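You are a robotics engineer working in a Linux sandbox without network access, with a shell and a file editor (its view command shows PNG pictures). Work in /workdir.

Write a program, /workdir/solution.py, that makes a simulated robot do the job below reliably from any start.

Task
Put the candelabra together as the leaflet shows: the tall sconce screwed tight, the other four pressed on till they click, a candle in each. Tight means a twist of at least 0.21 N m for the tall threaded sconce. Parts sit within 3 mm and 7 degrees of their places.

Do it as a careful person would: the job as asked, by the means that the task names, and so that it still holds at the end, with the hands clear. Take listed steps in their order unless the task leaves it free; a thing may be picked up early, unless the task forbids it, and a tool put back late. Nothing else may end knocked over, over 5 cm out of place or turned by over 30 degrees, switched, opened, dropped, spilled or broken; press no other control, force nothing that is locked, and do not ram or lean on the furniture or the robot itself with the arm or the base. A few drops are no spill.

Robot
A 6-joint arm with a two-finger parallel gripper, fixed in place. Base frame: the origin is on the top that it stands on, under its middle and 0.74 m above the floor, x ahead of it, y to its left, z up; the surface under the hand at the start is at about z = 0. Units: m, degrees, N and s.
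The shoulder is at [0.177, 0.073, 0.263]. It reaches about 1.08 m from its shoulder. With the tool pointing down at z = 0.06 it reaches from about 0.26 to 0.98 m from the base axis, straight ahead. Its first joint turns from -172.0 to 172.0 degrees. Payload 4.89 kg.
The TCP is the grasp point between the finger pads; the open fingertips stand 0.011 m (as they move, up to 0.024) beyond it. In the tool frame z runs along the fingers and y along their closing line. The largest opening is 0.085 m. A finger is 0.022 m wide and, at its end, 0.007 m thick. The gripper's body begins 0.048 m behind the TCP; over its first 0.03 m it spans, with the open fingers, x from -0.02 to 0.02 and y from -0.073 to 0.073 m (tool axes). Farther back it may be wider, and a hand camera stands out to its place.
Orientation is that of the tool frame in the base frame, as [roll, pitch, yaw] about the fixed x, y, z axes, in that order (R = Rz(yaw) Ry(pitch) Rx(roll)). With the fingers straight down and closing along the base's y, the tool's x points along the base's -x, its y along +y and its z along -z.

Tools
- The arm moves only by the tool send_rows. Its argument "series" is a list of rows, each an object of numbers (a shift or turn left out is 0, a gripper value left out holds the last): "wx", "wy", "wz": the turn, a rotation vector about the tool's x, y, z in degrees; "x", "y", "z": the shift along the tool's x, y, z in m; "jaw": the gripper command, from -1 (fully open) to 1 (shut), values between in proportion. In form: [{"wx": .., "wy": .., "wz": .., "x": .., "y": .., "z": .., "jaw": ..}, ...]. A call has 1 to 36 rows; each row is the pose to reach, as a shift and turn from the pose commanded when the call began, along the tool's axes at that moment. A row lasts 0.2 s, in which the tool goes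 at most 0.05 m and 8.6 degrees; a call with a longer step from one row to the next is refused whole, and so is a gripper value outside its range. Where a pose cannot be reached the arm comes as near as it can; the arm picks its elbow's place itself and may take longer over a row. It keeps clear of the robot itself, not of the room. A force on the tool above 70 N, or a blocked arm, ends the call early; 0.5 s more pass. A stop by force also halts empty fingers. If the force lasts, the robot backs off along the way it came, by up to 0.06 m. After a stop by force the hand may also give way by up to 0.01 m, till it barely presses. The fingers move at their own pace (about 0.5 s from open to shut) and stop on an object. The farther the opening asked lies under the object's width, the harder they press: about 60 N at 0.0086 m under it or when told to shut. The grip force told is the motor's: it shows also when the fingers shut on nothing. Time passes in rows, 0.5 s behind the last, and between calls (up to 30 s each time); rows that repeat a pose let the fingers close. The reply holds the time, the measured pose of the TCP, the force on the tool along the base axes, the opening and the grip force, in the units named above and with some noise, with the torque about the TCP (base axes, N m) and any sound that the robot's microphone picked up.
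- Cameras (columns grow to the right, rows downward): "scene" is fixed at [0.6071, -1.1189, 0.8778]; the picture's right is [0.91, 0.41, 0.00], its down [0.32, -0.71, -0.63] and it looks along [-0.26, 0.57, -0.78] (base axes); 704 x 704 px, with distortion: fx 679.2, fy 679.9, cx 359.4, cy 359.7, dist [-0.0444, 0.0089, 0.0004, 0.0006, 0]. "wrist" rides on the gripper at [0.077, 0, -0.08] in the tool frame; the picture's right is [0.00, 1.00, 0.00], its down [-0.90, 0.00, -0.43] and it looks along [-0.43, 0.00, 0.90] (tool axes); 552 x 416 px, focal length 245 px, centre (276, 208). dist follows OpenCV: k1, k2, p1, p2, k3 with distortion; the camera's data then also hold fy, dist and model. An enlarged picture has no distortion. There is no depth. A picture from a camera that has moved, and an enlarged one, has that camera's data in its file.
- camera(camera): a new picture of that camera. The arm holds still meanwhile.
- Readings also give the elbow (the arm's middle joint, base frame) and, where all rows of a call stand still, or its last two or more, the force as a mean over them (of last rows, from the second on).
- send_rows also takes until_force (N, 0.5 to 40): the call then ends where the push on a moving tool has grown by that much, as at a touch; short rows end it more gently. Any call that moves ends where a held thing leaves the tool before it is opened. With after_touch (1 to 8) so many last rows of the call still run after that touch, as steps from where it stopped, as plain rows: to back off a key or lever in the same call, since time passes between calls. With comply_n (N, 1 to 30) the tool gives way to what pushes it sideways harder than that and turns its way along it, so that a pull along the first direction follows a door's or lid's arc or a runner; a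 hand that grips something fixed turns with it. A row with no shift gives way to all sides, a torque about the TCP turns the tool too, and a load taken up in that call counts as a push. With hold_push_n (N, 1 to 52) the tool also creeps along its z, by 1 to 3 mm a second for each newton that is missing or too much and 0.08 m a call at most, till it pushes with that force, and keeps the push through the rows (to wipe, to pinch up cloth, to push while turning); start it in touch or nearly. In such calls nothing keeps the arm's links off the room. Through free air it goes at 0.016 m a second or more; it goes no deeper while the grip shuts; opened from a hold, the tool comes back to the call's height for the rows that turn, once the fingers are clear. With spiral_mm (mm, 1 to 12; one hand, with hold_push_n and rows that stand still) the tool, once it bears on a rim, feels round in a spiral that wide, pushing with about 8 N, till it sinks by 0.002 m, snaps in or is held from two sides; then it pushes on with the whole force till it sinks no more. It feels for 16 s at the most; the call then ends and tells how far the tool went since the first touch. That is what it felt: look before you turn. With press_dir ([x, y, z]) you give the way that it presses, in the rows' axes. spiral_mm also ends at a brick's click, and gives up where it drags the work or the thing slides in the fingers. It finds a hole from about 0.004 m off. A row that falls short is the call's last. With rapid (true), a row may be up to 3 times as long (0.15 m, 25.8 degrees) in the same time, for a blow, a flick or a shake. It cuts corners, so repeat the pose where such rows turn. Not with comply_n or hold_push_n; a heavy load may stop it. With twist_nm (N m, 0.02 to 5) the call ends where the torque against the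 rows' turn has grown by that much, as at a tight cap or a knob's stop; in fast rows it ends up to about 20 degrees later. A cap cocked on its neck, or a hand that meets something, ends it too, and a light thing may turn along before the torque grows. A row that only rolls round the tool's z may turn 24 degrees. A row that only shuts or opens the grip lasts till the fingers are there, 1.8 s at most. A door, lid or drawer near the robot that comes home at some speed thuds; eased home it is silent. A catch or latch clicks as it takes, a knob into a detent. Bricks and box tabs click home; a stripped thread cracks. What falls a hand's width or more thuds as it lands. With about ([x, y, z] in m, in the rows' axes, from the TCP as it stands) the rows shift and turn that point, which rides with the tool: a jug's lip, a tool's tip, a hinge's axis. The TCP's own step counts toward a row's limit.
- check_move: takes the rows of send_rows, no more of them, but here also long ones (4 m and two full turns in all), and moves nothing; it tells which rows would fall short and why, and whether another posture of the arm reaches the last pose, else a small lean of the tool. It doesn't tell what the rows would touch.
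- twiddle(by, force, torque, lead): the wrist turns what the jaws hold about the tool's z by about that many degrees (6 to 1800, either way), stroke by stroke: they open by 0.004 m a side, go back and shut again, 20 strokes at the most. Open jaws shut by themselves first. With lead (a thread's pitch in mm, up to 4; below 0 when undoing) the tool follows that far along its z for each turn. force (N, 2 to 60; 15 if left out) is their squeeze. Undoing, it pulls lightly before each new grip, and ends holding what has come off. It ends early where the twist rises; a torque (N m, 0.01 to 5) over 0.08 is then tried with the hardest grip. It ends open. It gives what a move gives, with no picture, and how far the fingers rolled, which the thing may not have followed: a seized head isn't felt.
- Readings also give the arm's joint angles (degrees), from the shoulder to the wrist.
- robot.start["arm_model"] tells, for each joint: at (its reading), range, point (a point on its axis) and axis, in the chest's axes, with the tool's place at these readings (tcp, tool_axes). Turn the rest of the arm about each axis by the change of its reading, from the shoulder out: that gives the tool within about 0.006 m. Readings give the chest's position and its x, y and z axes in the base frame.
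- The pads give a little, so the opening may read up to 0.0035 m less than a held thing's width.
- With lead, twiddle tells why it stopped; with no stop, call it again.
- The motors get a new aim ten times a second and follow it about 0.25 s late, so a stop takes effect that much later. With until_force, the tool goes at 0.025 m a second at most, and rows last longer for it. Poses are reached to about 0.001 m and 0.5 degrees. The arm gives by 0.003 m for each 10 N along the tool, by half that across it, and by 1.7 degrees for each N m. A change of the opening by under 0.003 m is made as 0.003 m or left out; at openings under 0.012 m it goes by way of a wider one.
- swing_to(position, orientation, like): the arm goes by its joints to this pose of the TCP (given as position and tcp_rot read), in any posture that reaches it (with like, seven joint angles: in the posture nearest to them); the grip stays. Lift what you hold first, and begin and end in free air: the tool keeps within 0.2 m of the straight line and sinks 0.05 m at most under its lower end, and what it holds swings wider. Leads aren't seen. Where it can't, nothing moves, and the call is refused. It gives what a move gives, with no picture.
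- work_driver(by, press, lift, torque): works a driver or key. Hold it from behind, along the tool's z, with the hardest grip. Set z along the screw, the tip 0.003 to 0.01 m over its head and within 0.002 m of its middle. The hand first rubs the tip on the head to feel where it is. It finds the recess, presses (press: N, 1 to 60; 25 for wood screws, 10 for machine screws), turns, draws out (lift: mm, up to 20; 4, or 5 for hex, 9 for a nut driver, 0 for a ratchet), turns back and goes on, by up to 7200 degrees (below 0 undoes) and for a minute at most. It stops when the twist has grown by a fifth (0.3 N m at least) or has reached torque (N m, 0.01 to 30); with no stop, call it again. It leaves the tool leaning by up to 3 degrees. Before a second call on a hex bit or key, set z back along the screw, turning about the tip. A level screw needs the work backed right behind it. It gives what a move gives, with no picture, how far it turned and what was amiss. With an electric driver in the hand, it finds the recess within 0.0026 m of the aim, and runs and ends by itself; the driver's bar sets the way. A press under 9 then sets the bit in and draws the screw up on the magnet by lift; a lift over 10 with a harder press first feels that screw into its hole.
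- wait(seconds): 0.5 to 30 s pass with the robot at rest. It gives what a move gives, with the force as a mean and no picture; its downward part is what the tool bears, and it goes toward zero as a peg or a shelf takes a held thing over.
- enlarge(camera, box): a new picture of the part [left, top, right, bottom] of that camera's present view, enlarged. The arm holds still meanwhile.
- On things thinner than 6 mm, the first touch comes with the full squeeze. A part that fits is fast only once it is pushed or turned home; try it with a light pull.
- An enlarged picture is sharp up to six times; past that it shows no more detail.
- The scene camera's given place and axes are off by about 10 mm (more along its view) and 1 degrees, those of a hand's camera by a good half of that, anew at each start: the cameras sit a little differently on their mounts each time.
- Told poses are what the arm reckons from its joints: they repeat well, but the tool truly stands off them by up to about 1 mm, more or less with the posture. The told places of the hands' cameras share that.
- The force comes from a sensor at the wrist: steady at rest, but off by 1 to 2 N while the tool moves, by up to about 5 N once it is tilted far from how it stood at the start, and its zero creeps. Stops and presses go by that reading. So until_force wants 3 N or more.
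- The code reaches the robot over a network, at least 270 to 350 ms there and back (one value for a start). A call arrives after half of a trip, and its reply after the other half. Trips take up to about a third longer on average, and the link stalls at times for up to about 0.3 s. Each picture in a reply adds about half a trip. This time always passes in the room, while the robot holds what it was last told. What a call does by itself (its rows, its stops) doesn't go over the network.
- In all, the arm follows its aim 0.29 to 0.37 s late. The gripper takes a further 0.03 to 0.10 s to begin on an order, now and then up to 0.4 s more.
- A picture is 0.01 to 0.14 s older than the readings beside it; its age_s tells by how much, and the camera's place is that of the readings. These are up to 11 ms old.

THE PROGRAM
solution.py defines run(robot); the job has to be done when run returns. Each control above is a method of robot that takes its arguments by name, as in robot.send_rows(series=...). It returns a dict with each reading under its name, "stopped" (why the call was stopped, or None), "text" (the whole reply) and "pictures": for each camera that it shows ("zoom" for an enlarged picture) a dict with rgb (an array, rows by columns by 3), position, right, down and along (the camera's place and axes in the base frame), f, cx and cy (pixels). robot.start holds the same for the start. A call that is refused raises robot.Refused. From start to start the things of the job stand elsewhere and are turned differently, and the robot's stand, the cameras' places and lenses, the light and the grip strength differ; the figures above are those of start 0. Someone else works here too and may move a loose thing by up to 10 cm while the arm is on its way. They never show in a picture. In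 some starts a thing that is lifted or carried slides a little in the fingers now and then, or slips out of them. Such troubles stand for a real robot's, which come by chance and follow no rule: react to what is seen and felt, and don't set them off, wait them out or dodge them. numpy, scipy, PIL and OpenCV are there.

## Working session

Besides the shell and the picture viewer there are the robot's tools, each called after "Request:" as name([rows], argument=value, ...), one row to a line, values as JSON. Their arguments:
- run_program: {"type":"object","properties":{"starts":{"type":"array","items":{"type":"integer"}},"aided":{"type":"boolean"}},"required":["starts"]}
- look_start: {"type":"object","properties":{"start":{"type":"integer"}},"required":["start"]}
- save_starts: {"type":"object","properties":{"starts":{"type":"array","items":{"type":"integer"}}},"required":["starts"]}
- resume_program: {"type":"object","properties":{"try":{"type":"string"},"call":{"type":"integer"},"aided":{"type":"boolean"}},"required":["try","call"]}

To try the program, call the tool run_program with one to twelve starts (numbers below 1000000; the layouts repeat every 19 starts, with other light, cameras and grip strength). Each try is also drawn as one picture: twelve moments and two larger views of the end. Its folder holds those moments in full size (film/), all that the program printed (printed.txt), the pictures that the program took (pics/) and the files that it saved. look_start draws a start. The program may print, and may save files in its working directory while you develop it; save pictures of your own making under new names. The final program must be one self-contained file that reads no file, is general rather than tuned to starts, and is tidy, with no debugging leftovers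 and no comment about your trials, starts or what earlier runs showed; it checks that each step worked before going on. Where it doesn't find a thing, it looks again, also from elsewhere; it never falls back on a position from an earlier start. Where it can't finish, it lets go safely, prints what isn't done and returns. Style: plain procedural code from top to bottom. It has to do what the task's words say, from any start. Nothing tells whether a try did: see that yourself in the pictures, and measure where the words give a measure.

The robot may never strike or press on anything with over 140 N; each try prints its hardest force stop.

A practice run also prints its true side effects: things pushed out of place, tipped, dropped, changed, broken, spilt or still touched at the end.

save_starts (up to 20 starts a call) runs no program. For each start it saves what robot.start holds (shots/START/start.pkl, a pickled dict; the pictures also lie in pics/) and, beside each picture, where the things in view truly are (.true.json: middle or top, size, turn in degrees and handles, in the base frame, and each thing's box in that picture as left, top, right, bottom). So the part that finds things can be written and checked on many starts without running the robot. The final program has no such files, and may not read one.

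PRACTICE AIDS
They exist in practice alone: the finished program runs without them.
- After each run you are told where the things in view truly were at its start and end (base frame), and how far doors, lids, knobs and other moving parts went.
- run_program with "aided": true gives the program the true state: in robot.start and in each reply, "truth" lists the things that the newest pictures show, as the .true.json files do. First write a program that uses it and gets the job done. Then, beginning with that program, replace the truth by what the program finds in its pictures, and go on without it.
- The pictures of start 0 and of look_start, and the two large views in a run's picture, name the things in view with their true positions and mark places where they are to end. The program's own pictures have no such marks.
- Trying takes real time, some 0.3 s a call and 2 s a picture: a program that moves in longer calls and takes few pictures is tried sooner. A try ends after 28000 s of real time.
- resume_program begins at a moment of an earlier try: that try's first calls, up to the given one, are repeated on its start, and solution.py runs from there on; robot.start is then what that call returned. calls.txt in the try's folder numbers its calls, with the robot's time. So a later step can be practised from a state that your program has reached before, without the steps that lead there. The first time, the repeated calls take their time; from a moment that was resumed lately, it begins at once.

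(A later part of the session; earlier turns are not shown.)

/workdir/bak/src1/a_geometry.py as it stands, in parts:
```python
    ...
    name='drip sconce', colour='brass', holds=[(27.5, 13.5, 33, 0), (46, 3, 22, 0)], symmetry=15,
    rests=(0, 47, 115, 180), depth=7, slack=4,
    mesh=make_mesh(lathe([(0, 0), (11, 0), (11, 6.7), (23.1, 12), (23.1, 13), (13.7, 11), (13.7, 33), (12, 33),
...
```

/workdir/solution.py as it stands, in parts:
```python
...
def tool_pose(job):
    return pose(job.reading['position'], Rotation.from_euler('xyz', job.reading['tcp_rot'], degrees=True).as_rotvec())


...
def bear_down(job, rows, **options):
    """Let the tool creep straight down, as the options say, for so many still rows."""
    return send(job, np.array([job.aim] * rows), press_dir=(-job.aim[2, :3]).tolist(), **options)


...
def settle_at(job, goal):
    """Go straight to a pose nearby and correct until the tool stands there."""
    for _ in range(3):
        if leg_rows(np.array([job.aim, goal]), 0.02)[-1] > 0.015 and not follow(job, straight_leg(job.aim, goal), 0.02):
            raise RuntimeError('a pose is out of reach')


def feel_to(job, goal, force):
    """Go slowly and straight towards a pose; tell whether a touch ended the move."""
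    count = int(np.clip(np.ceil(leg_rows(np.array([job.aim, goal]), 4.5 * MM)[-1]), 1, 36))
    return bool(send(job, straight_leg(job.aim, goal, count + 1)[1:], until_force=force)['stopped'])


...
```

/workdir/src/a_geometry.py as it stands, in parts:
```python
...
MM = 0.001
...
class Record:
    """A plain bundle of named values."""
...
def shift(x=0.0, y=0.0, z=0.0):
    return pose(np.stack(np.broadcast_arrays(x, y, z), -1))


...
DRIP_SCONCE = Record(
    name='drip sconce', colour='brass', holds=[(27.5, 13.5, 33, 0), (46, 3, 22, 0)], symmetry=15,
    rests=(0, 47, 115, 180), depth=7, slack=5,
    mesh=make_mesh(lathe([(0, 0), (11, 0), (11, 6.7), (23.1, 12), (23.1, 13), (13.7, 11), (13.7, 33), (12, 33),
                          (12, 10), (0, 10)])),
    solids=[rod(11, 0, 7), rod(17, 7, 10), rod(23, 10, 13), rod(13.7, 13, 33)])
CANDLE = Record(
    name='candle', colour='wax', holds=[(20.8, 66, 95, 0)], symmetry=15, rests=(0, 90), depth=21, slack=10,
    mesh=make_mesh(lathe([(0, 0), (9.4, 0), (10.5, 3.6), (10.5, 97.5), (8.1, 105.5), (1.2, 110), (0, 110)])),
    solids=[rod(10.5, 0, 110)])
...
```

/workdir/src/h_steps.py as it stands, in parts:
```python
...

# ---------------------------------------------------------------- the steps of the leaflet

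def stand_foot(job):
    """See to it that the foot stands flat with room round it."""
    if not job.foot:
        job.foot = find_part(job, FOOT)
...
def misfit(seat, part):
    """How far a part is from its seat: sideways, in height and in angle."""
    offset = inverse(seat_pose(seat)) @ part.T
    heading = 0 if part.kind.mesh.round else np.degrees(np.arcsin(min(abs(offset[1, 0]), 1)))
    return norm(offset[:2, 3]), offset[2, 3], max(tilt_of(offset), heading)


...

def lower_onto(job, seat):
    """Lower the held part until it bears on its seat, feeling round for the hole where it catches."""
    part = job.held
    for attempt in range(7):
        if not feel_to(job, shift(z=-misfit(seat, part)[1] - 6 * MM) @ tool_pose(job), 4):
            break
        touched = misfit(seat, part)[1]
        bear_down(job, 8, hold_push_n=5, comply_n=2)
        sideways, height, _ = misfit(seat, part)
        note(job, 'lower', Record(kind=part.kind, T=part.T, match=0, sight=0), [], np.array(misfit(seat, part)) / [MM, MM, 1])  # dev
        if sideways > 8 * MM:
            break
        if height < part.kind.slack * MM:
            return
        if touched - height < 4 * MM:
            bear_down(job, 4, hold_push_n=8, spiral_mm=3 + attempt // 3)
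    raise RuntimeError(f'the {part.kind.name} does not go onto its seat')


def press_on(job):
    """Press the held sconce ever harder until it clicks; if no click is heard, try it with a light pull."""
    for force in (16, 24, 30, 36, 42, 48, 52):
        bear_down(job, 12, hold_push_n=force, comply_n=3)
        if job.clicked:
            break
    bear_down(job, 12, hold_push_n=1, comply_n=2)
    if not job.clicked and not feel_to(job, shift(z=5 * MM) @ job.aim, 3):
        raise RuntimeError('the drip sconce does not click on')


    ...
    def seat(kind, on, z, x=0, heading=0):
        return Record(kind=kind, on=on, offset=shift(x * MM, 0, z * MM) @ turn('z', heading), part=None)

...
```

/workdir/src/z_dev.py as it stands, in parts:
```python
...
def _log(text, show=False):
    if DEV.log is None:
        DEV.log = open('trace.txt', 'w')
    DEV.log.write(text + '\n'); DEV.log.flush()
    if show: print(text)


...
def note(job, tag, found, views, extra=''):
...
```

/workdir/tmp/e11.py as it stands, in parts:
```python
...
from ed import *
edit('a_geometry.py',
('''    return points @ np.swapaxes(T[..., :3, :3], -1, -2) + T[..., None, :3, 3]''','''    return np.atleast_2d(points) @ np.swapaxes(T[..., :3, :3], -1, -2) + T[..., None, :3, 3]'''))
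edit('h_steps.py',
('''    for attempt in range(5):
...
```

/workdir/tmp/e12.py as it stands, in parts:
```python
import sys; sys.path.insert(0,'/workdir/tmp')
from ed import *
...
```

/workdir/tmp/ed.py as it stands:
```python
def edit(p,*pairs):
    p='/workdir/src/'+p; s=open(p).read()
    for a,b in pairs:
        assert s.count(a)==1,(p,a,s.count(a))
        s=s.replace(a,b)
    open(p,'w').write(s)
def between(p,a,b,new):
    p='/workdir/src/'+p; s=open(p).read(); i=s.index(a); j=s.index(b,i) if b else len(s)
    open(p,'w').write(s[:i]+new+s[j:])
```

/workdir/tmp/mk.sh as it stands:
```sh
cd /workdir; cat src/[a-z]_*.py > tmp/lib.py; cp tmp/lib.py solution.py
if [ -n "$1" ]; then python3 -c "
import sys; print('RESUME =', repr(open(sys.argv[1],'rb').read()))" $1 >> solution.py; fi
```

View /workdir/runs/029_start13/film.png

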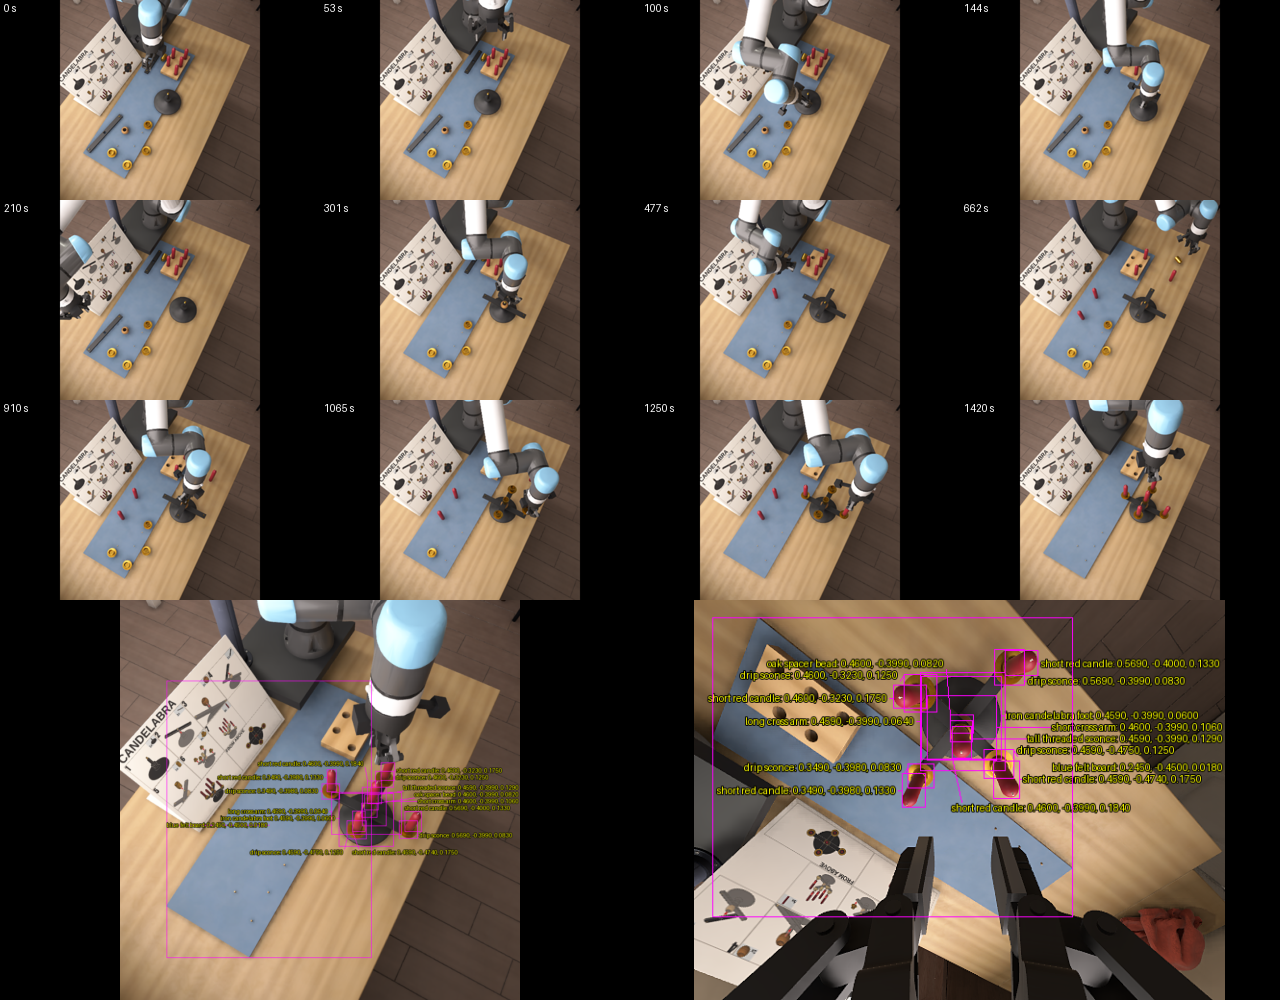

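```bash
cd /workdir && awk '/^# 4[89] |^# 5[0-9] |^# 7[6-9] |^# 8[0-9] |^# 9[0-9] /' runs/029_start7/trace.txt | cut -c1-200; grep -v '^#' runs/029_start7/trace.txt | awk '($1>=208 && $1<=220) || ($1>=326 && $1<=343) || ($1>=385 && $1<=402)' | cut -c1-215
```

```text
# 48 [213] 637s second drip sconce at [ 411.2 -710.9   25.5] tilt 0.0 yaw -119.0 m0.83 s1.00 [ 0.  -0.2  0. ] err [-0.8 -0.9 -0.5] ttilt 0 tyaw 10.0
# 49 [229] 679s foot foot at [ 499.  -500.    60.5] tilt 0.0 yaw -89.3 m0.82 s0.46 [-0.5 -0.2  4.8] err [-1.  -1.   0.5] ttilt 0 tyaw -179.0
# 50 [235] 695s locate drip sconce at [ 373.7 -662.4   25.8] tilt 0.1 yaw -1.0 m0.87 s1.00 2 err [-1.3 -0.4 -0.2] ttilt 0 tyaw 10.0
# 51 [235] 695s rested drip sconce at [ 373.7 -662.5   25.5] tilt 0.0 yaw -1.0 m0.00 s0.00 0.3 err [-1.3 -0.5 -0.5] ttilt 0 tyaw 10.0
# 52 [238] 700s second drip sconce at [ 374.  -662.5   25.5] tilt 0.1 yaw -35.8 m0.86 s1.00 [ 0.3  0.  -0. ] err [-1.  -0.5 -0.5] ttilt 0 tyaw 10.0
# 53 [244] 715s second short arm at [ 498.4 -500.2  106.9] tilt 0.1 yaw 0.7 m0.81 s0.28 [-0.7  0.  -0. ] err [-0.6 -0.2  0.9] ttilt 0 tyaw -179.0
# 54 [245] 715s grasp drip sconce at [ 575.2 -498.9  192.5] tilt 0.2 yaw -14.4 m0.76 s0.83 0.76 0.77 [-0.2 -0.2  0.4] err [-0.8 -0.9  0.5] ttilt 0 tyaw 32.0
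# 55 [249] 726s lower drip sconce at [ 574.9 -499.7  125.8] tilt 0.4 yaw -14.4 m0.00 s0.00 [0.8 0.9 0.4]
# 56 [256] 745s second drip sconce at [ 574.8 -499.7  124.5] tilt 0.1 yaw -14.2 m0.80 s1.00 [-0.4 -0.  -0.4] err [-0.2 -0.7 -0.5] ttilt 0 tyaw 31.0
# 57 [256] 745s seated drip sconce at [ 574.8 -499.7  124.5] tilt 0.1 yaw -14.2 m0.00 s0.00 [ 0.6 -0.4  0.1]
# 58 [260] 754s locate drip sconce at [ 412.8 -807.6   26.1] tilt 0.2 yaw 0.7 m0.85 s1.00 2 err [-1.2 -0.6  0.1] ttilt 0 tyaw -96.0
# 59 [260] 754s rested drip sconce at [ 412.8 -807.7   25.5] tilt 0.0 yaw 0.8 m0.00 s0.00 0.6 err [-1.2 -0.7 -0.5] ttilt 0 tyaw -96.0
# 76 [310] 875s second drip sconce at [ 382.5 -893.    25.5] tilt 0.1 yaw -66.1 m0.86 s1.00 [-0. -0. -0.] err [-1.5 -1.  -0.5] ttilt 0 tyaw 90.0
# 77 [321] 904s locate drip sconce at [ 259.9 -680.1   25.9] tilt 0.2 yaw -75.5 m0.84 s1.00 2 err [-1.1 -1.1 -0.1] ttilt 0 tyaw 82.0
# 78 [321] 904s rested drip sconce at [ 259.9 -680.2   25.5] tilt 0.0 yaw -75.6 m0.00 s0.00 0.4 err [-1.1 -1.2 -0.5] ttilt 0 tyaw 82.0
# 79 [324] 909s second drip sconce at [ 260.1 -679.9   25.5] tilt 0.0 yaw 32.9 m0.80 s1.00 [ 0.2  0.3 -0. ] err [-0.9 -0.9 -0.5] ttilt 0 tyaw 82.0
# 80 [331] 927s second long arm at [ 499.3 -500.    64.8] tilt 0.1 yaw -89.0 m0.87 s0.23 [-0.1 -0.5 -0.1] err [-0.7 -1.   0.8] ttilt 0 tyaw 91.0
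# 81 [332] 927s grasp drip sconce at [ 497.1 -389.8  150.4] tilt 0.2 yaw 60.9 m0.79 s0.83 0.79 0.78 [-0.2  0.1  0.4] err [ 0.1 -0.8  0.4] ttilt 0 tyaw 109.0
# 82 [336] 937s lower drip sconce at [ 497.4 -390.3   88.7] tilt 0.1 yaw 60.9 m0.00 s0.00 [0.2 5.9 0. ]
# 83 [339] 946s lower drip sconce at [ 496.  -389.8   89.1] tilt 0.9 yaw 61.0 m0.00 s0.00 [1.1 6.3 0.9]
# 84 [342] 956s lower drip sconce at [ 493.9 -389.5   88.9] tilt 1.5 yaw 61.1 m0.00 s0.00 [3.1 6.  1.5]
# 85 [345] 966s lower drip sconce at [ 492.2 -389.8   89.3] tilt 2.1 yaw 61.3 m0.00 s0.00 [4.5 6.4 2.1]
# 86 [348] 977s lower drip sconce at [ 491.6 -388.8   88.6] tilt 3.1 yaw 61.3 m0.00 s0.00 [5.  5.7 3.1]
# 87 [351] 989s lower drip sconce at [ 492.  -387.3   88.8] tilt 3.8 yaw 61.3 m0.00 s0.00 [5.  5.9 3.8]
# 88 [354] 1000s lower drip sconce at [ 489.9 -387.6   88.4] tilt 4.8 yaw 60.8 m0.00 s0.00 [6.5 5.6 4.7]
# 89 [359] 1025s grasp drip sconce at [ 459.2 -433.4  375.2] tilt 0.2 yaw 59.8 m0.66 s0.87 0.66 0.79 [ 0.3 -0.1 -2.4] err [-0.8 -0.4  1.2] ttilt 5 tyaw 105.0
# 90 [373] 1065s foot foot at [ 498.7 -497.    60.3] tilt 0.0 yaw -86.4 m0.81 s0.45 [-0.5 -0.2  4.8] err [-1.3 -1.   0.3] ttilt 0 tyaw -176.0
# 91 [379] 1081s locate drip sconce at [ 257.5 -681.1   26. ] tilt 0.3 yaw 30.4 m0.83 s1.00 2 err [-0.5 -1.1 -0. ] ttilt 0 tyaw 75.0
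# 92 [379] 1081s rested drip sconce at [ 257.6 -681.1   25.5] tilt 0.0 yaw 30.2 m0.00 s0.00 0.5 err [-0.4 -1.1 -0.5] ttilt 0 tyaw 75.0
# 93 [382] 1086s second drip sconce at [ 257.6 -680.8   25.5] tilt 0.0 yaw 11.5 m0.81 s1.00 [ 0.1  0.3 -0. ] err [-0.4 -0.8 -0.5] ttilt 0 tyaw 75.0
# 94 [391] 1106s second long arm at [ 499.7 -496.9   64.6] tilt 0.1 yaw -86.0 m0.79 s0.34 [ 0.7  0.2 -0.1] err [-0.3 -0.9  0.6] ttilt 0 tyaw 94.0
# 95 [392] 1106s grasp drip sconce at [ 492.4 -387.9  150.5] tilt 0.2 yaw -26.1 m0.79 s0.87 0.79 0.79 [-0.  -0.2  0.6] err [ 0.4 -0.9  0.5] ttilt 0 tyaw 38.0
# 96 [396] 1117s lower drip sconce at [ 492.4 -388.    84.3] tilt 0.3 yaw -26.1 m0.00 s0.00 [1.  1.8 0.3]
# 97 [402] 1133s second drip sconce at [ 492.1 -387.4   82.5] tilt 0.1 yaw -26.4 m0.81 s1.00 [-0.5  0.3  0. ] err [ 0.1 -1.4 -0.5] ttilt 0 tyaw 38.0
# 98 [402] 1133s seated drip sconce at [ 492.1 -387.4   82.5] tilt 0.1 yaw -26.4 m0.00 s0.00 [0.3 0.  0. ]
# 99 [406] 1142s locate candle at [ 378.9 -353.1   68.3] tilt 0.0 yaw 90.5 m0.94 s0.72 1 err [-0.1 -1.1  0.3] ttilt 0 tyaw 90.0
 209  631.6 send n20   -> p[ 405.2 -722.4  123.9] r[180.   -0.1  60.1] f[ 0.2  0.8 -0.2] t[-0.12, 0.04, -0.01] w36.3 g0  
 211  635.2 send n1  jaw0.16 -> p[ 405.3 -722.4  124. ] r[180.   -0.1  60.2] f[ 0.2  0.7 -0.1] t[-0.13, 0.05, 0.0] w36.3 g0  
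 212  636.8 send n3   -> p[ 411.4 -710.4  123.2] r[-180.    -0.1   60.9] f[-0.2  0.5  0. ] t[-0.09, -0.04, 0.0] w36.3 g0  
 214  641.7 send n17 {'until_force': 6}  -> p[ 411.4 -710.5   48.8] r[-180.    -0.1   60.9] f[0.  0.6 0.1] t[-0.1, 0.0, 0.0] w36.3 g0  
 215  643.3 send n1  jaw1.00 -> p[ 411.5 -710.5   48.9] r[-180.    -0.1   60.9] f[-0.1  0.6  0.1] t[-0.1, -0.01, 0.0] w0.0 g29  
 216  644.6 send n1  jaw0.81 -> p[ 411.5 -710.5   48.9] r[-180.    -0.1   60.9] f[-0.1  0.6  0.1] t[-0.09, 0.0, 0.0] w8.2 g0  
 217  649.0 send n17 {'until_force': 10}  -> p[ 411.6 -710.3  124.2] r[-180.    -0.1   60.9] f[-0.4  0.8 -0.3] t[-0.12, -0.06, -0.01] w8.2 g0  
 218  653.5 send n17   -> p[ 661.9 -216.4  301.4] r[-179.9   44.9   60.3] f[ 0.2 -0.3  0.6] t[0.03, -0.03, -0.04] w8.2 g0  
 220  657.7 send n13   -> p[ 489.  -502.   200.7] r[-179.8   -0.2   -0.1] f[ 0.1  1.  -0.1] t[-0.12, 0.04, -0.03] w8.2 g0  
 326  915.5 send n1  jaw1.00 -> p[ 260.  -680.1   48.9] r[ 179.8   -0.2 -147.3] f[0.2 0.4 0.7] t[-0.12, -0.01, -0.01] w26.9 g36  
 327  919.8 send n17 {'until_force': 9}  -> p[ 260.  -680.   123.8] r[ 179.8   -0.2 -147.3] f[ 0.3  0.1 -0.9] t[-0.02, 0.04, -0.02] w26.9 g37  
 328  921.9 send n4   -> p[ 259.9 -679.8  204.2] r[ 179.8   -0.2 -147.3] f[ 0.4  0.1 -1.1] t[-0.03, 0.07, -0.02] w26.9 g37  
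 329  925.2 send n12   -> p[ 497.1 -389.8  202.7] r[ 180.    -0.1 -119.1] f[ 0.1  0.1 -0.8] t[-0.02, 0.0, 0.0] w26.9 g36  
 330  926.8 send n3   -> p[ 497.2 -390.   173.5] r[ 180.    -0.1 -119.1] f[ 0.3  0.5 -0.6] t[-0.07, 0.05, -0.01] w26.9 g37  
 333  929.6 send n3   -> p[ 497.2 -389.9  173.2] r[ 180.    -0.1 -119.1] f[ 0.3  0.4 -0.5] t[-0.07, 0.03, 0.0] w26.9 g37  
 334  933.0 send n12 {'until_force': 4}  -> p[ 497.2 -390.3  121.2] r[ 180.    -0.1 -119.1] f[ 0.4  0.4 -0.3] t[-0.06, 0.05, -0.01] w26.9 g37  
 335  934.7 send n5 {'until_force': 4}  -> p[ 497.3 -390.4  111.9] r[ 180.    -0.1 -119.1] f[0.2 0.6 1. ] t[-0.08, 0.02, -0.02] w26.9 g38  stopped in row 4: the force on the tool changed by as much as was aske
 336  937.3 send n8 {'press_dir': [-0.0, 0.0, 1.0], 'hold_push_n': 5, 'comply_n': 2}  -> p[ 497.5 -390.5  111.8] r[ 180.    -0.2 -119.1] f[-0.2  1.5  4.3] t[-0.05, 0.06, -0.01] w26.9 g37  
 337  942.6 send n4 {'press_dir': [-0.0, 0.0, 1.0], 'hold_push_n': 8, 'spiral_mm': 3}  -> p[ 495.8 -389.7  112.4] r[-179.2    0.1 -119. ] f[0.1 1.8 7.1] t[-0.01, 0.07, -0.01] w26.9 g37  stopped in row 4: it sank and
 338  943.9 send n3 {'until_force': 4}  -> p[ 495.8 -389.8  112.4] r[-179.1    0.1 -119. ] f[0.4 0.5 1.2] t[-0.07, 0.1, -0.02] w26.9 g36  stopped in row 2: the force on the tool changed by as much as was aske
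 339  946.5 send n8 {'press_dir': [0.0, 0.02, 1.0], 'hold_push_n': 5, 'comply_n': 2}  -> p[ 495.8 -389.9  112.2] r[-179.2    0.1 -119. ] f[-0.1  0.8  3.7] t[-0.06, 0.12, -0.02] w26.9 g37  
 340  952.2 send n4 {'press_dir': [0.0, 0.02, 1.0], 'hold_push_n': 8, 'spiral_mm': 3}  -> p[ 493.3 -389.5  112.2] r[-178.7    0.3 -119. ] f[-0.2  1.3  7. ] t[-0.05, 0.12, -0.01] w26.9 g37  stopped in row 4: it sank 
 341  953.6 send n3 {'until_force': 4}  -> p[ 493.4 -389.5  112.1] r[-178.6    0.2 -119. ] f[-0.5  1.2  0.8] t[-0.1, 0.07, -0.02] w26.9 g37  stopped in row 2: the force on the tool changed by as much as was aske
 342  956.1 send n8 {'press_dir': [0.0, 0.02, 1.0], 'hold_push_n': 5, 'comply_n': 2}  -> p[ 493.4 -389.6  111.9] r[-178.6    0.2 -118.9] f[-1.4  1.5  4. ] t[-0.03, 0.16, -0.02] w26.9 g36  
 343  961.9 send n4 {'press_dir': [0.0, 0.02, 1.0], 'hold_push_n': 8, 'spiral_mm': 3}  -> p[ 491.3 -390.1  112.6] r[-178.     0.6 -118.8] f[-0.5  1.6  7.2] t[-0.09, 0.2, -0.01] w26.9 g37  stopped in row 4: it sank a
 385 1093.5 send n1  jaw1.00 -> p[ 257.3 -681.2   48.8] r[-179.7    0.2 -168.6] f[0.3 0.9 0.7] t[-0.16, 0.05, -0.01] w27.7 g37  
 386 1097.8 send n17 {'until_force': 9}  -> p[ 257.2 -680.9  124.4] r[-179.7    0.2 -168.6] f[ 0.1  0.8 -0.7] t[-0.13, 0.01, -0.03] w27.7 g37  
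 387 1099.9 send n4   -> p[ 257.1 -680.8  204.1] r[-179.8    0.2 -168.6] f[ 0.2  0.6 -0.7] t[-0.09, 0.03, -0.03] w27.7 g37  
 388 1103.4 send n12   -> p[ 491.6 -387.6  204.1] r[-179.9    0.1  153.9] f[ 0.3  0.6 -0.2] t[-0.08, 0.04, -0.01] w27.7 g37  
 389 1104.9 send n3   -> p[ 492.1 -387.5  173. ] r[-179.9    0.1  153.9] f[ 0.3  0.6 -0.2] t[-0.1, 0.05, -0.02] w27.7 g37  
 390 1106.5 send n3   -> p[ 492.  -387.5  173.2] r[-179.9    0.1  153.9] f[ 0.1  0.3 -0.3] t[-0.05, 0.03, -0.02] w27.7 g37  
 393 1109.2 send n3   -> p[ 492.  -387.5  173. ] r[-179.9    0.1  153.9] f[ 0.2  0.5 -0.3] t[-0.07, 0.03, -0.01] w27.7 g37  
 394 1112.5 send n12 {'until_force': 4}  -> p[ 491.9 -387.5  119.5] r[-179.9    0.1  153.9] f[ 0.4  0.7 -0.4] t[-0.09, 0.06, -0.01] w27.7 g36  
 395 1114.5 send n5 {'until_force': 4}  -> p[ 492.  -387.7  107.1] r[-179.9    0.2  153.9] f[0.1 1.2 0.7] t[-0.09, 0.05, -0.01] w27.7 g37  stopped in row 5: the force on the tool changed by as much as was aske
 396 1117.1 send n8 {'press_dir': [0.0, 0.0, 1.0], 'hold_push_n': 5, 'comply_n': 2}  -> p[ 492.  -387.6  107. ] r[-179.9    0.2  153.9] f[-0.5  2.   4.2] t[-0.08, 0.09, 0.0] w27.7 g37  
 397 1120.5 send n12 {'press_dir': [0.0, 0.0, 1.0], 'hold_push_n': 16, 'comply_n': 3}  -> p[ 491.8 -387.6  106.9] r[-179.8    0.4  153.9] f[-0.8  3.4 14.3] t[-0.05, 0.06, -0.01] w27.7 g37  
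 398 1123.9 send n12 {'press_dir': [0.0, 0.0, 1.0], 'hold_push_n': 24, 'comply_n': 3}  -> p[ 492.  -387.1  101.8] r[-179.8    0.5  153.8] f[-0.8  2.4 20.8] t[0.0, 0.01, -0.06] w27.7 g37 snap 
 399 1127.3 send n12 {'press_dir': [0.0, 0.0, 1.0], 'hold_push_n': 1, 'comply_n': 2}  -> p[ 492.  -387.1  101.9] r[-179.8    0.5  153.8] f[ 1.3 -0.6  2.3] t[0.0, -0.02, -0.02] w27.7 g37  
 400 1128.7 send n1  jaw0.16 -> p[ 492.  -387.1  101.8] r[-179.7    0.5  153.8] f[0.2 0.7 0.1] t[-0.12, 0.02, -0.01] w35.5 g0  
 401 1133.1 send n17 {'until_force': 10}  -> p[ 491.4 -385.4  176.1] r[-179.2    1.   153.8] f[ 0.2  0.7 -0.5] t[-0.09, 0.02, -0.02] w35.5 g0  
```

```bash
cd /workdir && grep -n "spiral" runs/029_start7/calls.txt | head -3 | cut -c1-600; cat > tmp/e13.py <<'EOF'
import sys; sys.path.insert(0,'/workdir/tmp')
from ed import *
between('h_steps.py','def lower_onto','def press_on','''def sinks_in(job, seat):
    """Lower the held part, giving way sideways, for as long as it goes; tell whether it came down to its seat."""
    part = job.held
    for _ in range(5):
        if not feel_to(job, shift(z=-misfit(seat, part)[1] - 6 * MM) @ tool_pose(job), 4):
            raise RuntimeError(f'the {part.kind.name} has missed its seat')
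        touched = misfit(seat, part)[1]
        bear_down(job, 8, hold_push_n=5, comply_n=2)
        sideways, height, _ = misfit(seat, part)
        note(job, 'lower', Record(kind=part.kind, T=part.T, match=0, sight=0), [], np.array(misfit(seat, part)) / [MM, MM, 1])  # dev
        if height < part.kind.slack * MM or touched - height < 2 * MM:
            break
    return height < part.kind.slack * MM and sideways < 8 * MM


def lower_onto(job, seat):
    """Put the held part on its seat; where it catches, lift it and try a little to one side."""
    part = job.held
    above = shift(z=(part.kind.depth + 4) * MM - misfit(seat, part)[1]) @ job.aim
    for x, y in SIDESTEPS:
        if sinks_in(job, seat):
            return
        feel_to(job, shift(z=(above - job.aim)[2, 3]) @ job.aim, 12)
        settle_at(job, shift(x * MM, y * MM) @ above)
    raise RuntimeError(f'the {part.kind.name} does not go onto its seat')


''')
edit('h_steps.py',('''# ---------------------------------------------------------------- the steps of the leaflet
''','''# ---------------------------------------------------------------- the steps of the leaflet

SIDESTEPS = [(1, 1), (-1, -1), (1, -1), (-1, 1), (2, 0), (-2, 0), (0, 2), (0, -2), (0, 0)]

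'''))
edit('a_geometry.py',('depth=7, slack=5','depth=7, slack=4'))
EOF
python3 tmp/e13.py; cat >> src/z_dev.py <<'EOF'

OFFSET = False
_bring_over = bring_over
def bring_over(job, seat):
    _bring_over(job, seat)
    if OFFSET:
        a = job.dice.uniform(0, 2 * np.pi); r = MM * {DRIP_SCONCE: 2, CANDLE: 3}.get(seat.kind, 2.5)
        _log('## offset %.1f %.1f' % (r * np.cos(a) / MM, r * np.sin(a) / MM))
        settle_at(job, shift(r * np.cos(a), r * np.sin(a)) @ job.aim)
EOF
sh tmp/mk.sh; echo "OFFSET = True" >> solution.py
```

```text
(no output)
```

Request:
run_program(starts=[34], aided=true)

```text
start 34: the program ran to its end; ended at 1391 s after 558 calls; force stops 0; side effects: none; picture: runs/030_start34/film.png
truly, at the start (base frame, m): iron candelabra foot middle [0.621, 0.175, 0.069], turned -140.0 degrees; long cross arm middle [0.35, 0.076, 0.018], turned -137.0 degrees; short red candle middle [0.81, 0.272, 0.068], turned 45.0 degrees; short red candle middle [0.852, 0.315, 0.068], turned 45.0 degrees; short cross arm middle [0.711, 0.4, 0.018], turned 45.0 degrees; short red candle middle [0.894, 0.357, 0.068], turned 45.0 degrees; short red candle middle [0.785, 0.339, 0.068], turned 45.0 degrees; oak spacer bead middle [0.621, -0.056, 0.016], turned 118.0 degrees; short red candle middle [0.827, 0.382, 0.068], turned 45.0 degrees; drip sconce middle [0.449, -0.144, 0.026], turned -125.0 degrees; drip sconce middle [0.358, -0.066, 0.026], turned -138.0 degrees; drip sconce middle [0.506, -0.084, 0.026], turned -87.0 degrees; drip sconce middle [0.528, 0.079, 0.026], turned -33.0 degrees; tall threaded sconce middle [0.78, 0.395, 0.024], turned 23.0 degrees; candelabra leaflet middle [0.425, 0.399, 0.133], turned 47.0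 degrees; blue felt board middle [0.598, 0.18, 0.018], turned 45.0 degrees
truly, at the end (base frame, m): iron candelabra foot middle [0.8, 0.06, 0.06], turned -135.0 degrees; long cross arm middle [0.8, 0.06, 0.064], turned 135.0 degrees; short red candle middle [0.722, 0.138, 0.133], turned 28.0 degrees; short red candle middle [0.878, -0.017, 0.133], turned 14.0 degrees; short cross arm middle [0.801, 0.06, 0.106], turned 45.0 degrees; short red candle middle [0.747, 0.006, 0.175], turned 15.0 degrees; short red candle middle [0.854, 0.114, 0.175], turned 28.0 degrees; oak spacer bead middle [0.8, 0.061, 0.082], turned 124.0 degrees; short red candle middle [0.801, 0.06, 0.184], turned 23.0 degrees; drip sconce middle [0.878, -0.017, 0.083], turned -104.0 degrees; drip sconce middle [0.722, 0.138, 0.083], turned -104.0 degrees; drip sconce middle [0.855, 0.114, 0.125], turned -59.0 degrees; drip sconce middle [0.747, 0.006, 0.125], turned -45.0 degrees; tall threaded sconce middle [0.8, 0.06, 0.129], turned -37.0 degrees; blue felt board middle [0.598, 0.18, 0.018], turned 45.0 degrees
The candelabra is put together.
time 1391 calls 558 cpu 81
```

```bash
cd /workdir; python3 tmp/sm.py 030_start34; grep '^#' runs/030_start34/trace.txt | grep -E 'offset|lower' | cut -c1-150
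```

```text
== 030_start34

   4 [42] 108s place foot at [800.  60.  60.] tilt 0.0 yaw 135.0 m0.00 s0.00 False
   7 [73] 188s place foot at [801.4  60.3  60.5] tilt 0.0 yaw -44.7 m0.00 s0.00 TrueCP 1 @ 73, 188 s | 
   8 [78] 203s locate long arm at [350.7  75.4  20.5] tilt 0.6 yaw -137.0 m0.87 s1.00 2 err [ 0.7 -0.6  2.5] ttilt 0 tyaw -137.0
   11 [94] 248s locate long arm at [ 480.8 -280.1   10.5] tilt 0.3 yaw -179.9 m0.83 s0.95 2 err [ 0.8 -0.1  1.5] ttilt 0 tyaw -180.0offset -1.9 1.6 | 
   16 [110] 283s lower long arm at [800.9  59.7 113.9] tilt 0.4 yaw -44.8 m0.00 s0.00 [ 0.6 48.7  0.3]
   17 [112] 288s lower long arm at [800.8  59.5  81.5] tilt 0.3 yaw -44.8 m0.00 s0.00 [ 0.9 16.3  0.2]CP 2 @ 117, 299 s | 
   21 [123] 311s locate bead at [621.2 -55.8  16.6] tilt 0.2 yaw 0.3 m0.59 s1.00 20 err [0.2 0.2 0.6] ttilt 180 tyaw 118.0
   23 [126] 317s second bead at [621.5 -55.3  16. ] tilt 0.1 yaw 54.1 m0.53 s1.00 [ 0.3  0.5 -0. ] err [ 0.5  0.7 -0. ] ttilt 180 tyaw 118.0
   25 [133] 333s grasp bead at [801.3  59.6 196.1] tilt 0.1 yaw 60.0 m0.60 s0.98 0.60 0.61 [ 0.1 -0.1 -0. ] err [0.3 0.6 0.1] ttilt 180 tyaw 124.0offset -0.4 2.5 | 
   26 [138] 346s lower bead at [800.6  61.7 106.3] tilt 0.1 yaw 60.0 m0.00 s0.00 [ 1.5 23.8  0.2]
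   28 [143] 357s second bead at [801.2  61.8  81.8] tilt 0.6 yaw 60.0 m0.83 s0.82 [ 0.5  0.1 -0.8] err [ 1.2  0.8 -0.2] ttilt 180 tyaw 124.0CP 3 @ 143, 357 s | offset 2.5 0.3 | 
   35 [165] 408s lower short arm at [804.5  60.4 116.1] tilt 0.3 yaw -134.5 m0.00 s0.00 [2.9 9.  0.3]
   36 [167] 412s lower short arm at [804.1  60.7 116.1] tilt 0.3 yaw -134.5 m0.00 s0.00 [2.6 9.  0.3]
   37 [171] 420s lower short arm at [804.4  61.7 128.5] tilt 0.3 yaw -135.0 m0.00 s0.00 [ 3.2 21.4  0.2]
   38 [175] 427s lower short arm at [801.4  60.3 110.6] tilt 0.3 yaw -135.0 m0.00 s0.00 [0.2 3.5 0.2]CP 4 @ 180, 438 s | 
   42 [186] 450s locate tall sconce at [783.8 393.2  23.5] tilt 90.0 yaw 147.1 m0.85 s0.99 2 err [0.8 0.2 0.5] ttilt 90 tyaw -37.0
   45 [205] 515s locate tall sconce at [621.7 258.1  24.1] tilt 90.6 yaw 91.6 m0.85 s1.00 2 err [0.7 0.1 0.1] ttilt 90 tyaw -60.0
   48 [225] 565s locate tall sconce at [621.1 260.5  30.6] tilt 0.1 yaw -0.9 m0.75 s1.00 2 err [0.1 0.5 0.6] ttilt 0 tyaw 168.0offset 0.8 -2.4 | 
   53 [242] 603s lower tall sconce at [802.7  58.2 141.4] tilt 0.1 yaw 150.0 m0.00 s0.00 [ 2.4 11.9  0.2]
   54 [246] 610s lower tall sconce at [803.   58.5 141.2] tilt 0.1 yaw 150.5 m0.00 s0.00 [ 2.3 11.7  0.2]
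   55 [250] 617s lower tall sconce at [801.9  56.8 141.4] tilt 0.1 yaw 150.5 m0.00 s0.00 [ 3.4 11.9  0.2]
   56 [254] 624s lower tall sconce at [803.5  57.  141. ] tilt 0.3 yaw 150.0 m0.00 s0.00 [ 3.8 11.5  0.2]CP 5 @ 280, 798 s | offset -1.4 1.4 | CP 6 @ 308, 867 s | offset 1.9 0.4 | CP 7 @ 334, 924 s | offset -2.0 -0.0 | CP 8 @ 360, 987 s | offset 2.0 -0.2 | 
   93 [396] 1069s lower drip sconce at [722.7 138.1  86.7] tilt 0.1 yaw 90.1 m0.00 s0.00 [0.4 4.  0.2]
   94 [401] 1078s lower drip sconce at [725.7 138.5  89.9] tilt 0.0 yaw 90.1 m0.00 s0.00 [3.1 7.2 0.1]CP 9 @ 411, 1100 s | offset 0.2 3.0 | 
   103 [432] 1144s lower candle at [722.7 138.7 137.6] tilt 0.3 yaw -75.4 m0.00 s0.00 [1.2 4.6 0.2]CP 10 @ 435, 1150 s | offset -0.3 3.0 | 
   111 [456] 1194s lower candle at [879.  -13.9 155.4] tilt 0.1 yaw 75.1 m0.00 s0.00 [ 3.  22.1  0.1]
   112 [460] 1201s lower candle at [879.3 -12.5 155.3] tilt 0.1 yaw 75.1 m0.00 s0.00 [ 4.4 22.   0.1]
   113 [464] 1208s lower candle at [878.3 -16.4 139.3] tilt 0.2 yaw 75.0 m0.00 s0.00 [0.6 6.  0.2]CP 11 @ 467, 1214 s | offset 0.9 -2.9 | 
   121 [488] 1259s lower candle at [855.3 112.6 185. ] tilt 0.3 yaw -75.3 m0.00 s0.00 [0.9 9.7 0.3]CP 12 @ 491, 1264 s | offset -2.3 -2.0 | CP 13 @ 514, 1314 s | offset -3.0 0.5 | 
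   137 [537] 1363s lower candle at [800.5  60.8 194. ] tilt 0.3 yaw 99.1 m0.00 s0.00 [0.7 9.4 0.2]CP 14 @ 540, 1369 s | 
## offset -1.9 1.6
# 16 [110] 283s lower long arm at [800.9  59.7 113.9] tilt 0.4 yaw -44.8 m0.00 s0.00 [ 0.6 48.7  0.3]
# 17 [112] 288s lower long arm at [800.8  59.5  81.5] tilt 0.3 yaw -44.8 m0.00 s0.00 [ 0.9 16.3  0.2]
# 18 [114] 292s lower long arm at [801.1  59.7  65.4] tilt 0.3 yaw -44.8 m0.00 s0.00 [0.5 0.2 0.2]
## offset -0.4 2.5
# 26 [138] 346s lower bead at [800.6  61.7 106.3] tilt 0.1 yaw 60.0 m0.00 s0.00 [ 1.5 23.8  0.2]
# 27 [140] 351s lower bead at [800.7  61.7  81.9] tilt 0.0 yaw 60.0 m0.00 s0.00 [ 1.4 -0.6  0.1]
## offset 2.5 0.3
# 35 [165] 408s lower short arm at [804.5  60.4 116.1] tilt 0.3 yaw -134.5 m0.00 s0.00 [2.9 9.  0.3]
# 36 [167] 412s lower short arm at [804.1  60.7 116.1] tilt 0.3 yaw -134.5 m0.00 s0.00 [2.6 9.  0.3]
# 37 [171] 420s lower short arm at [804.4  61.7 128.5] tilt 0.3 yaw -135.0 m0.00 s0.00 [ 3.2 21.4  0.2]
# 38 [175] 427s lower short arm at [801.4  60.3 110.6] tilt 0.3 yaw -135.0 m0.00 s0.00 [0.2 3.5 0.2]
# 39 [177] 432s lower short arm at [801.3  60.3 106.4] tilt 0.2 yaw -135.0 m0.00 s0.00 [ 0.3 -0.7  0.2]
## offset 0.8 -2.4
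# 53 [242] 603s lower tall sconce at [802.7  58.2 141.4] tilt 0.1 yaw 150.0 m0.00 s0.00 [ 2.4 11.9  0.2]
# 54 [246] 610s lower tall sconce at [803.   58.5 141.2] tilt 0.1 yaw 150.5 m0.00 s0.00 [ 2.3 11.7  0.2]
# 55 [250] 617s lower tall sconce at [801.9  56.8 141.4] tilt 0.1 yaw 150.5 m0.00 s0.00 [ 3.4 11.9  0.2]
# 56 [254] 624s lower tall sconce at [803.5  57.  141. ] tilt 0.3 yaw 150.0 m0.00 s0.00 [ 3.8 11.5  0.2]
# 57 [258] 630s lower tall sconce at [800.9  60.6 134.2] tilt 0.2 yaw 150.1 m0.00 s0.00 [0.7 4.7 0.1]
## offset -1.4 1.4
# 66 [300] 844s lower drip sconce at [747.2   6.7 126.1] tilt 0.3 yaw -89.9 m0.00 s0.00 [0.5 1.3 0.3]
## offset 1.9 0.4
# 74 [329] 911s lower drip sconce at [855.2 114.1 125.4] tilt 0.1 yaw 45.2 m0.00 s0.00 [0.4 0.4 0.1]
## offset -2.0 -0.0
# 82 [353] 967s lower drip sconce at [877.9 -16.7  84.2] tilt 0.1 yaw 135.3 m0.00 s0.00 [0.4 1.2 0.1]
## offset 2.0 -0.2
# 93 [396] 1069s lower drip sconce at [722.7 138.1  86.7] tilt 0.1 yaw 90.1 m0.00 s0.00 [0.4 4.  0.2]
# 94 [401] 1078s lower drip sconce at [725.7 138.5  89.9] tilt 0.0 yaw 90.1 m0.00 s0.00 [3.1 7.2 0.1]
# 95 [405] 1084s lower drip sconce at [722.6 137.5  84.1] tilt 0.3 yaw 90.2 m0.00 s0.00 [0.2 1.4 0.3]
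## offset 0.2 3.0
# 103 [432] 1144s lower candle at [722.7 138.7 137.6] tilt 0.3 yaw -75.4 m0.00 s0.00 [1.2 4.6 0.2]
## offset -0.3 3.0
# 111 [456] 1194s lower candle at [879.  -13.9 155.4] tilt 0.1 yaw 75.1 m0.00 s0.00 [ 3.  22.1  0.1]
# 112 [460] 1201s lower candle at [879.3 -12.5 155.3] tilt 0.1 yaw 75.1 m0.00 s0.00 [ 4.4 22.   0.1]
# 113 [464] 1208s lower candle at [878.3 -16.4 139.3] tilt 0.2 yaw 75.0 m0.00 s0.00 [0.6 6.  0.2]
## offset 0.9 -2.9
# 121 [488] 1259s lower candle at [855.3 112.6 185. ] tilt 0.3 yaw -75.3 m0.00 s0.00 [0.9 9.7 0.3]
## offset -2.3 -2.0
# 129 [511] 1307s lower candle at [747.3   5.  176.1] tilt 0.6 yaw -59.7 m0.00 s0.00 [0.5 1.  0.6]
## offset -3.0 0.5
# 137 [537] 1363s lower candle at [800.5  60.8 194. ] tilt 0.3 yaw 99.1 m0.00 s0.00 [0.7 9.4 0.2]
```

View /workdir/runs/030_start34/film.png

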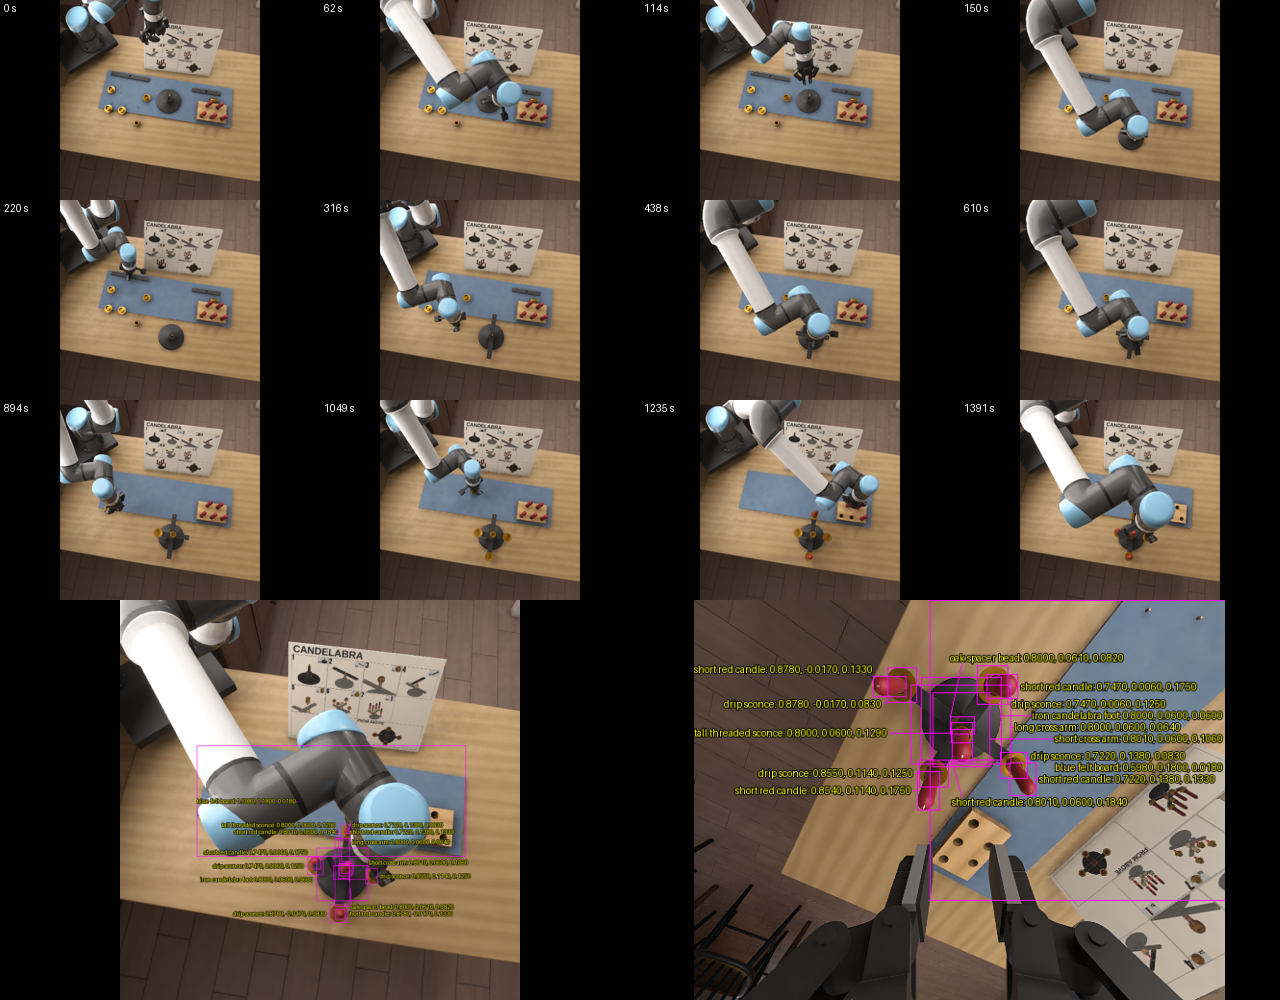

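```bash
cd /workdir && sed -i 's/depth=7, slack=4/depth=7, slack=5/' src/a_geometry.py && sh tmp/mk.sh && python3 tmp/nv.py 030_start34 3 520 21 23 25 28
```

```text
(no output)
```

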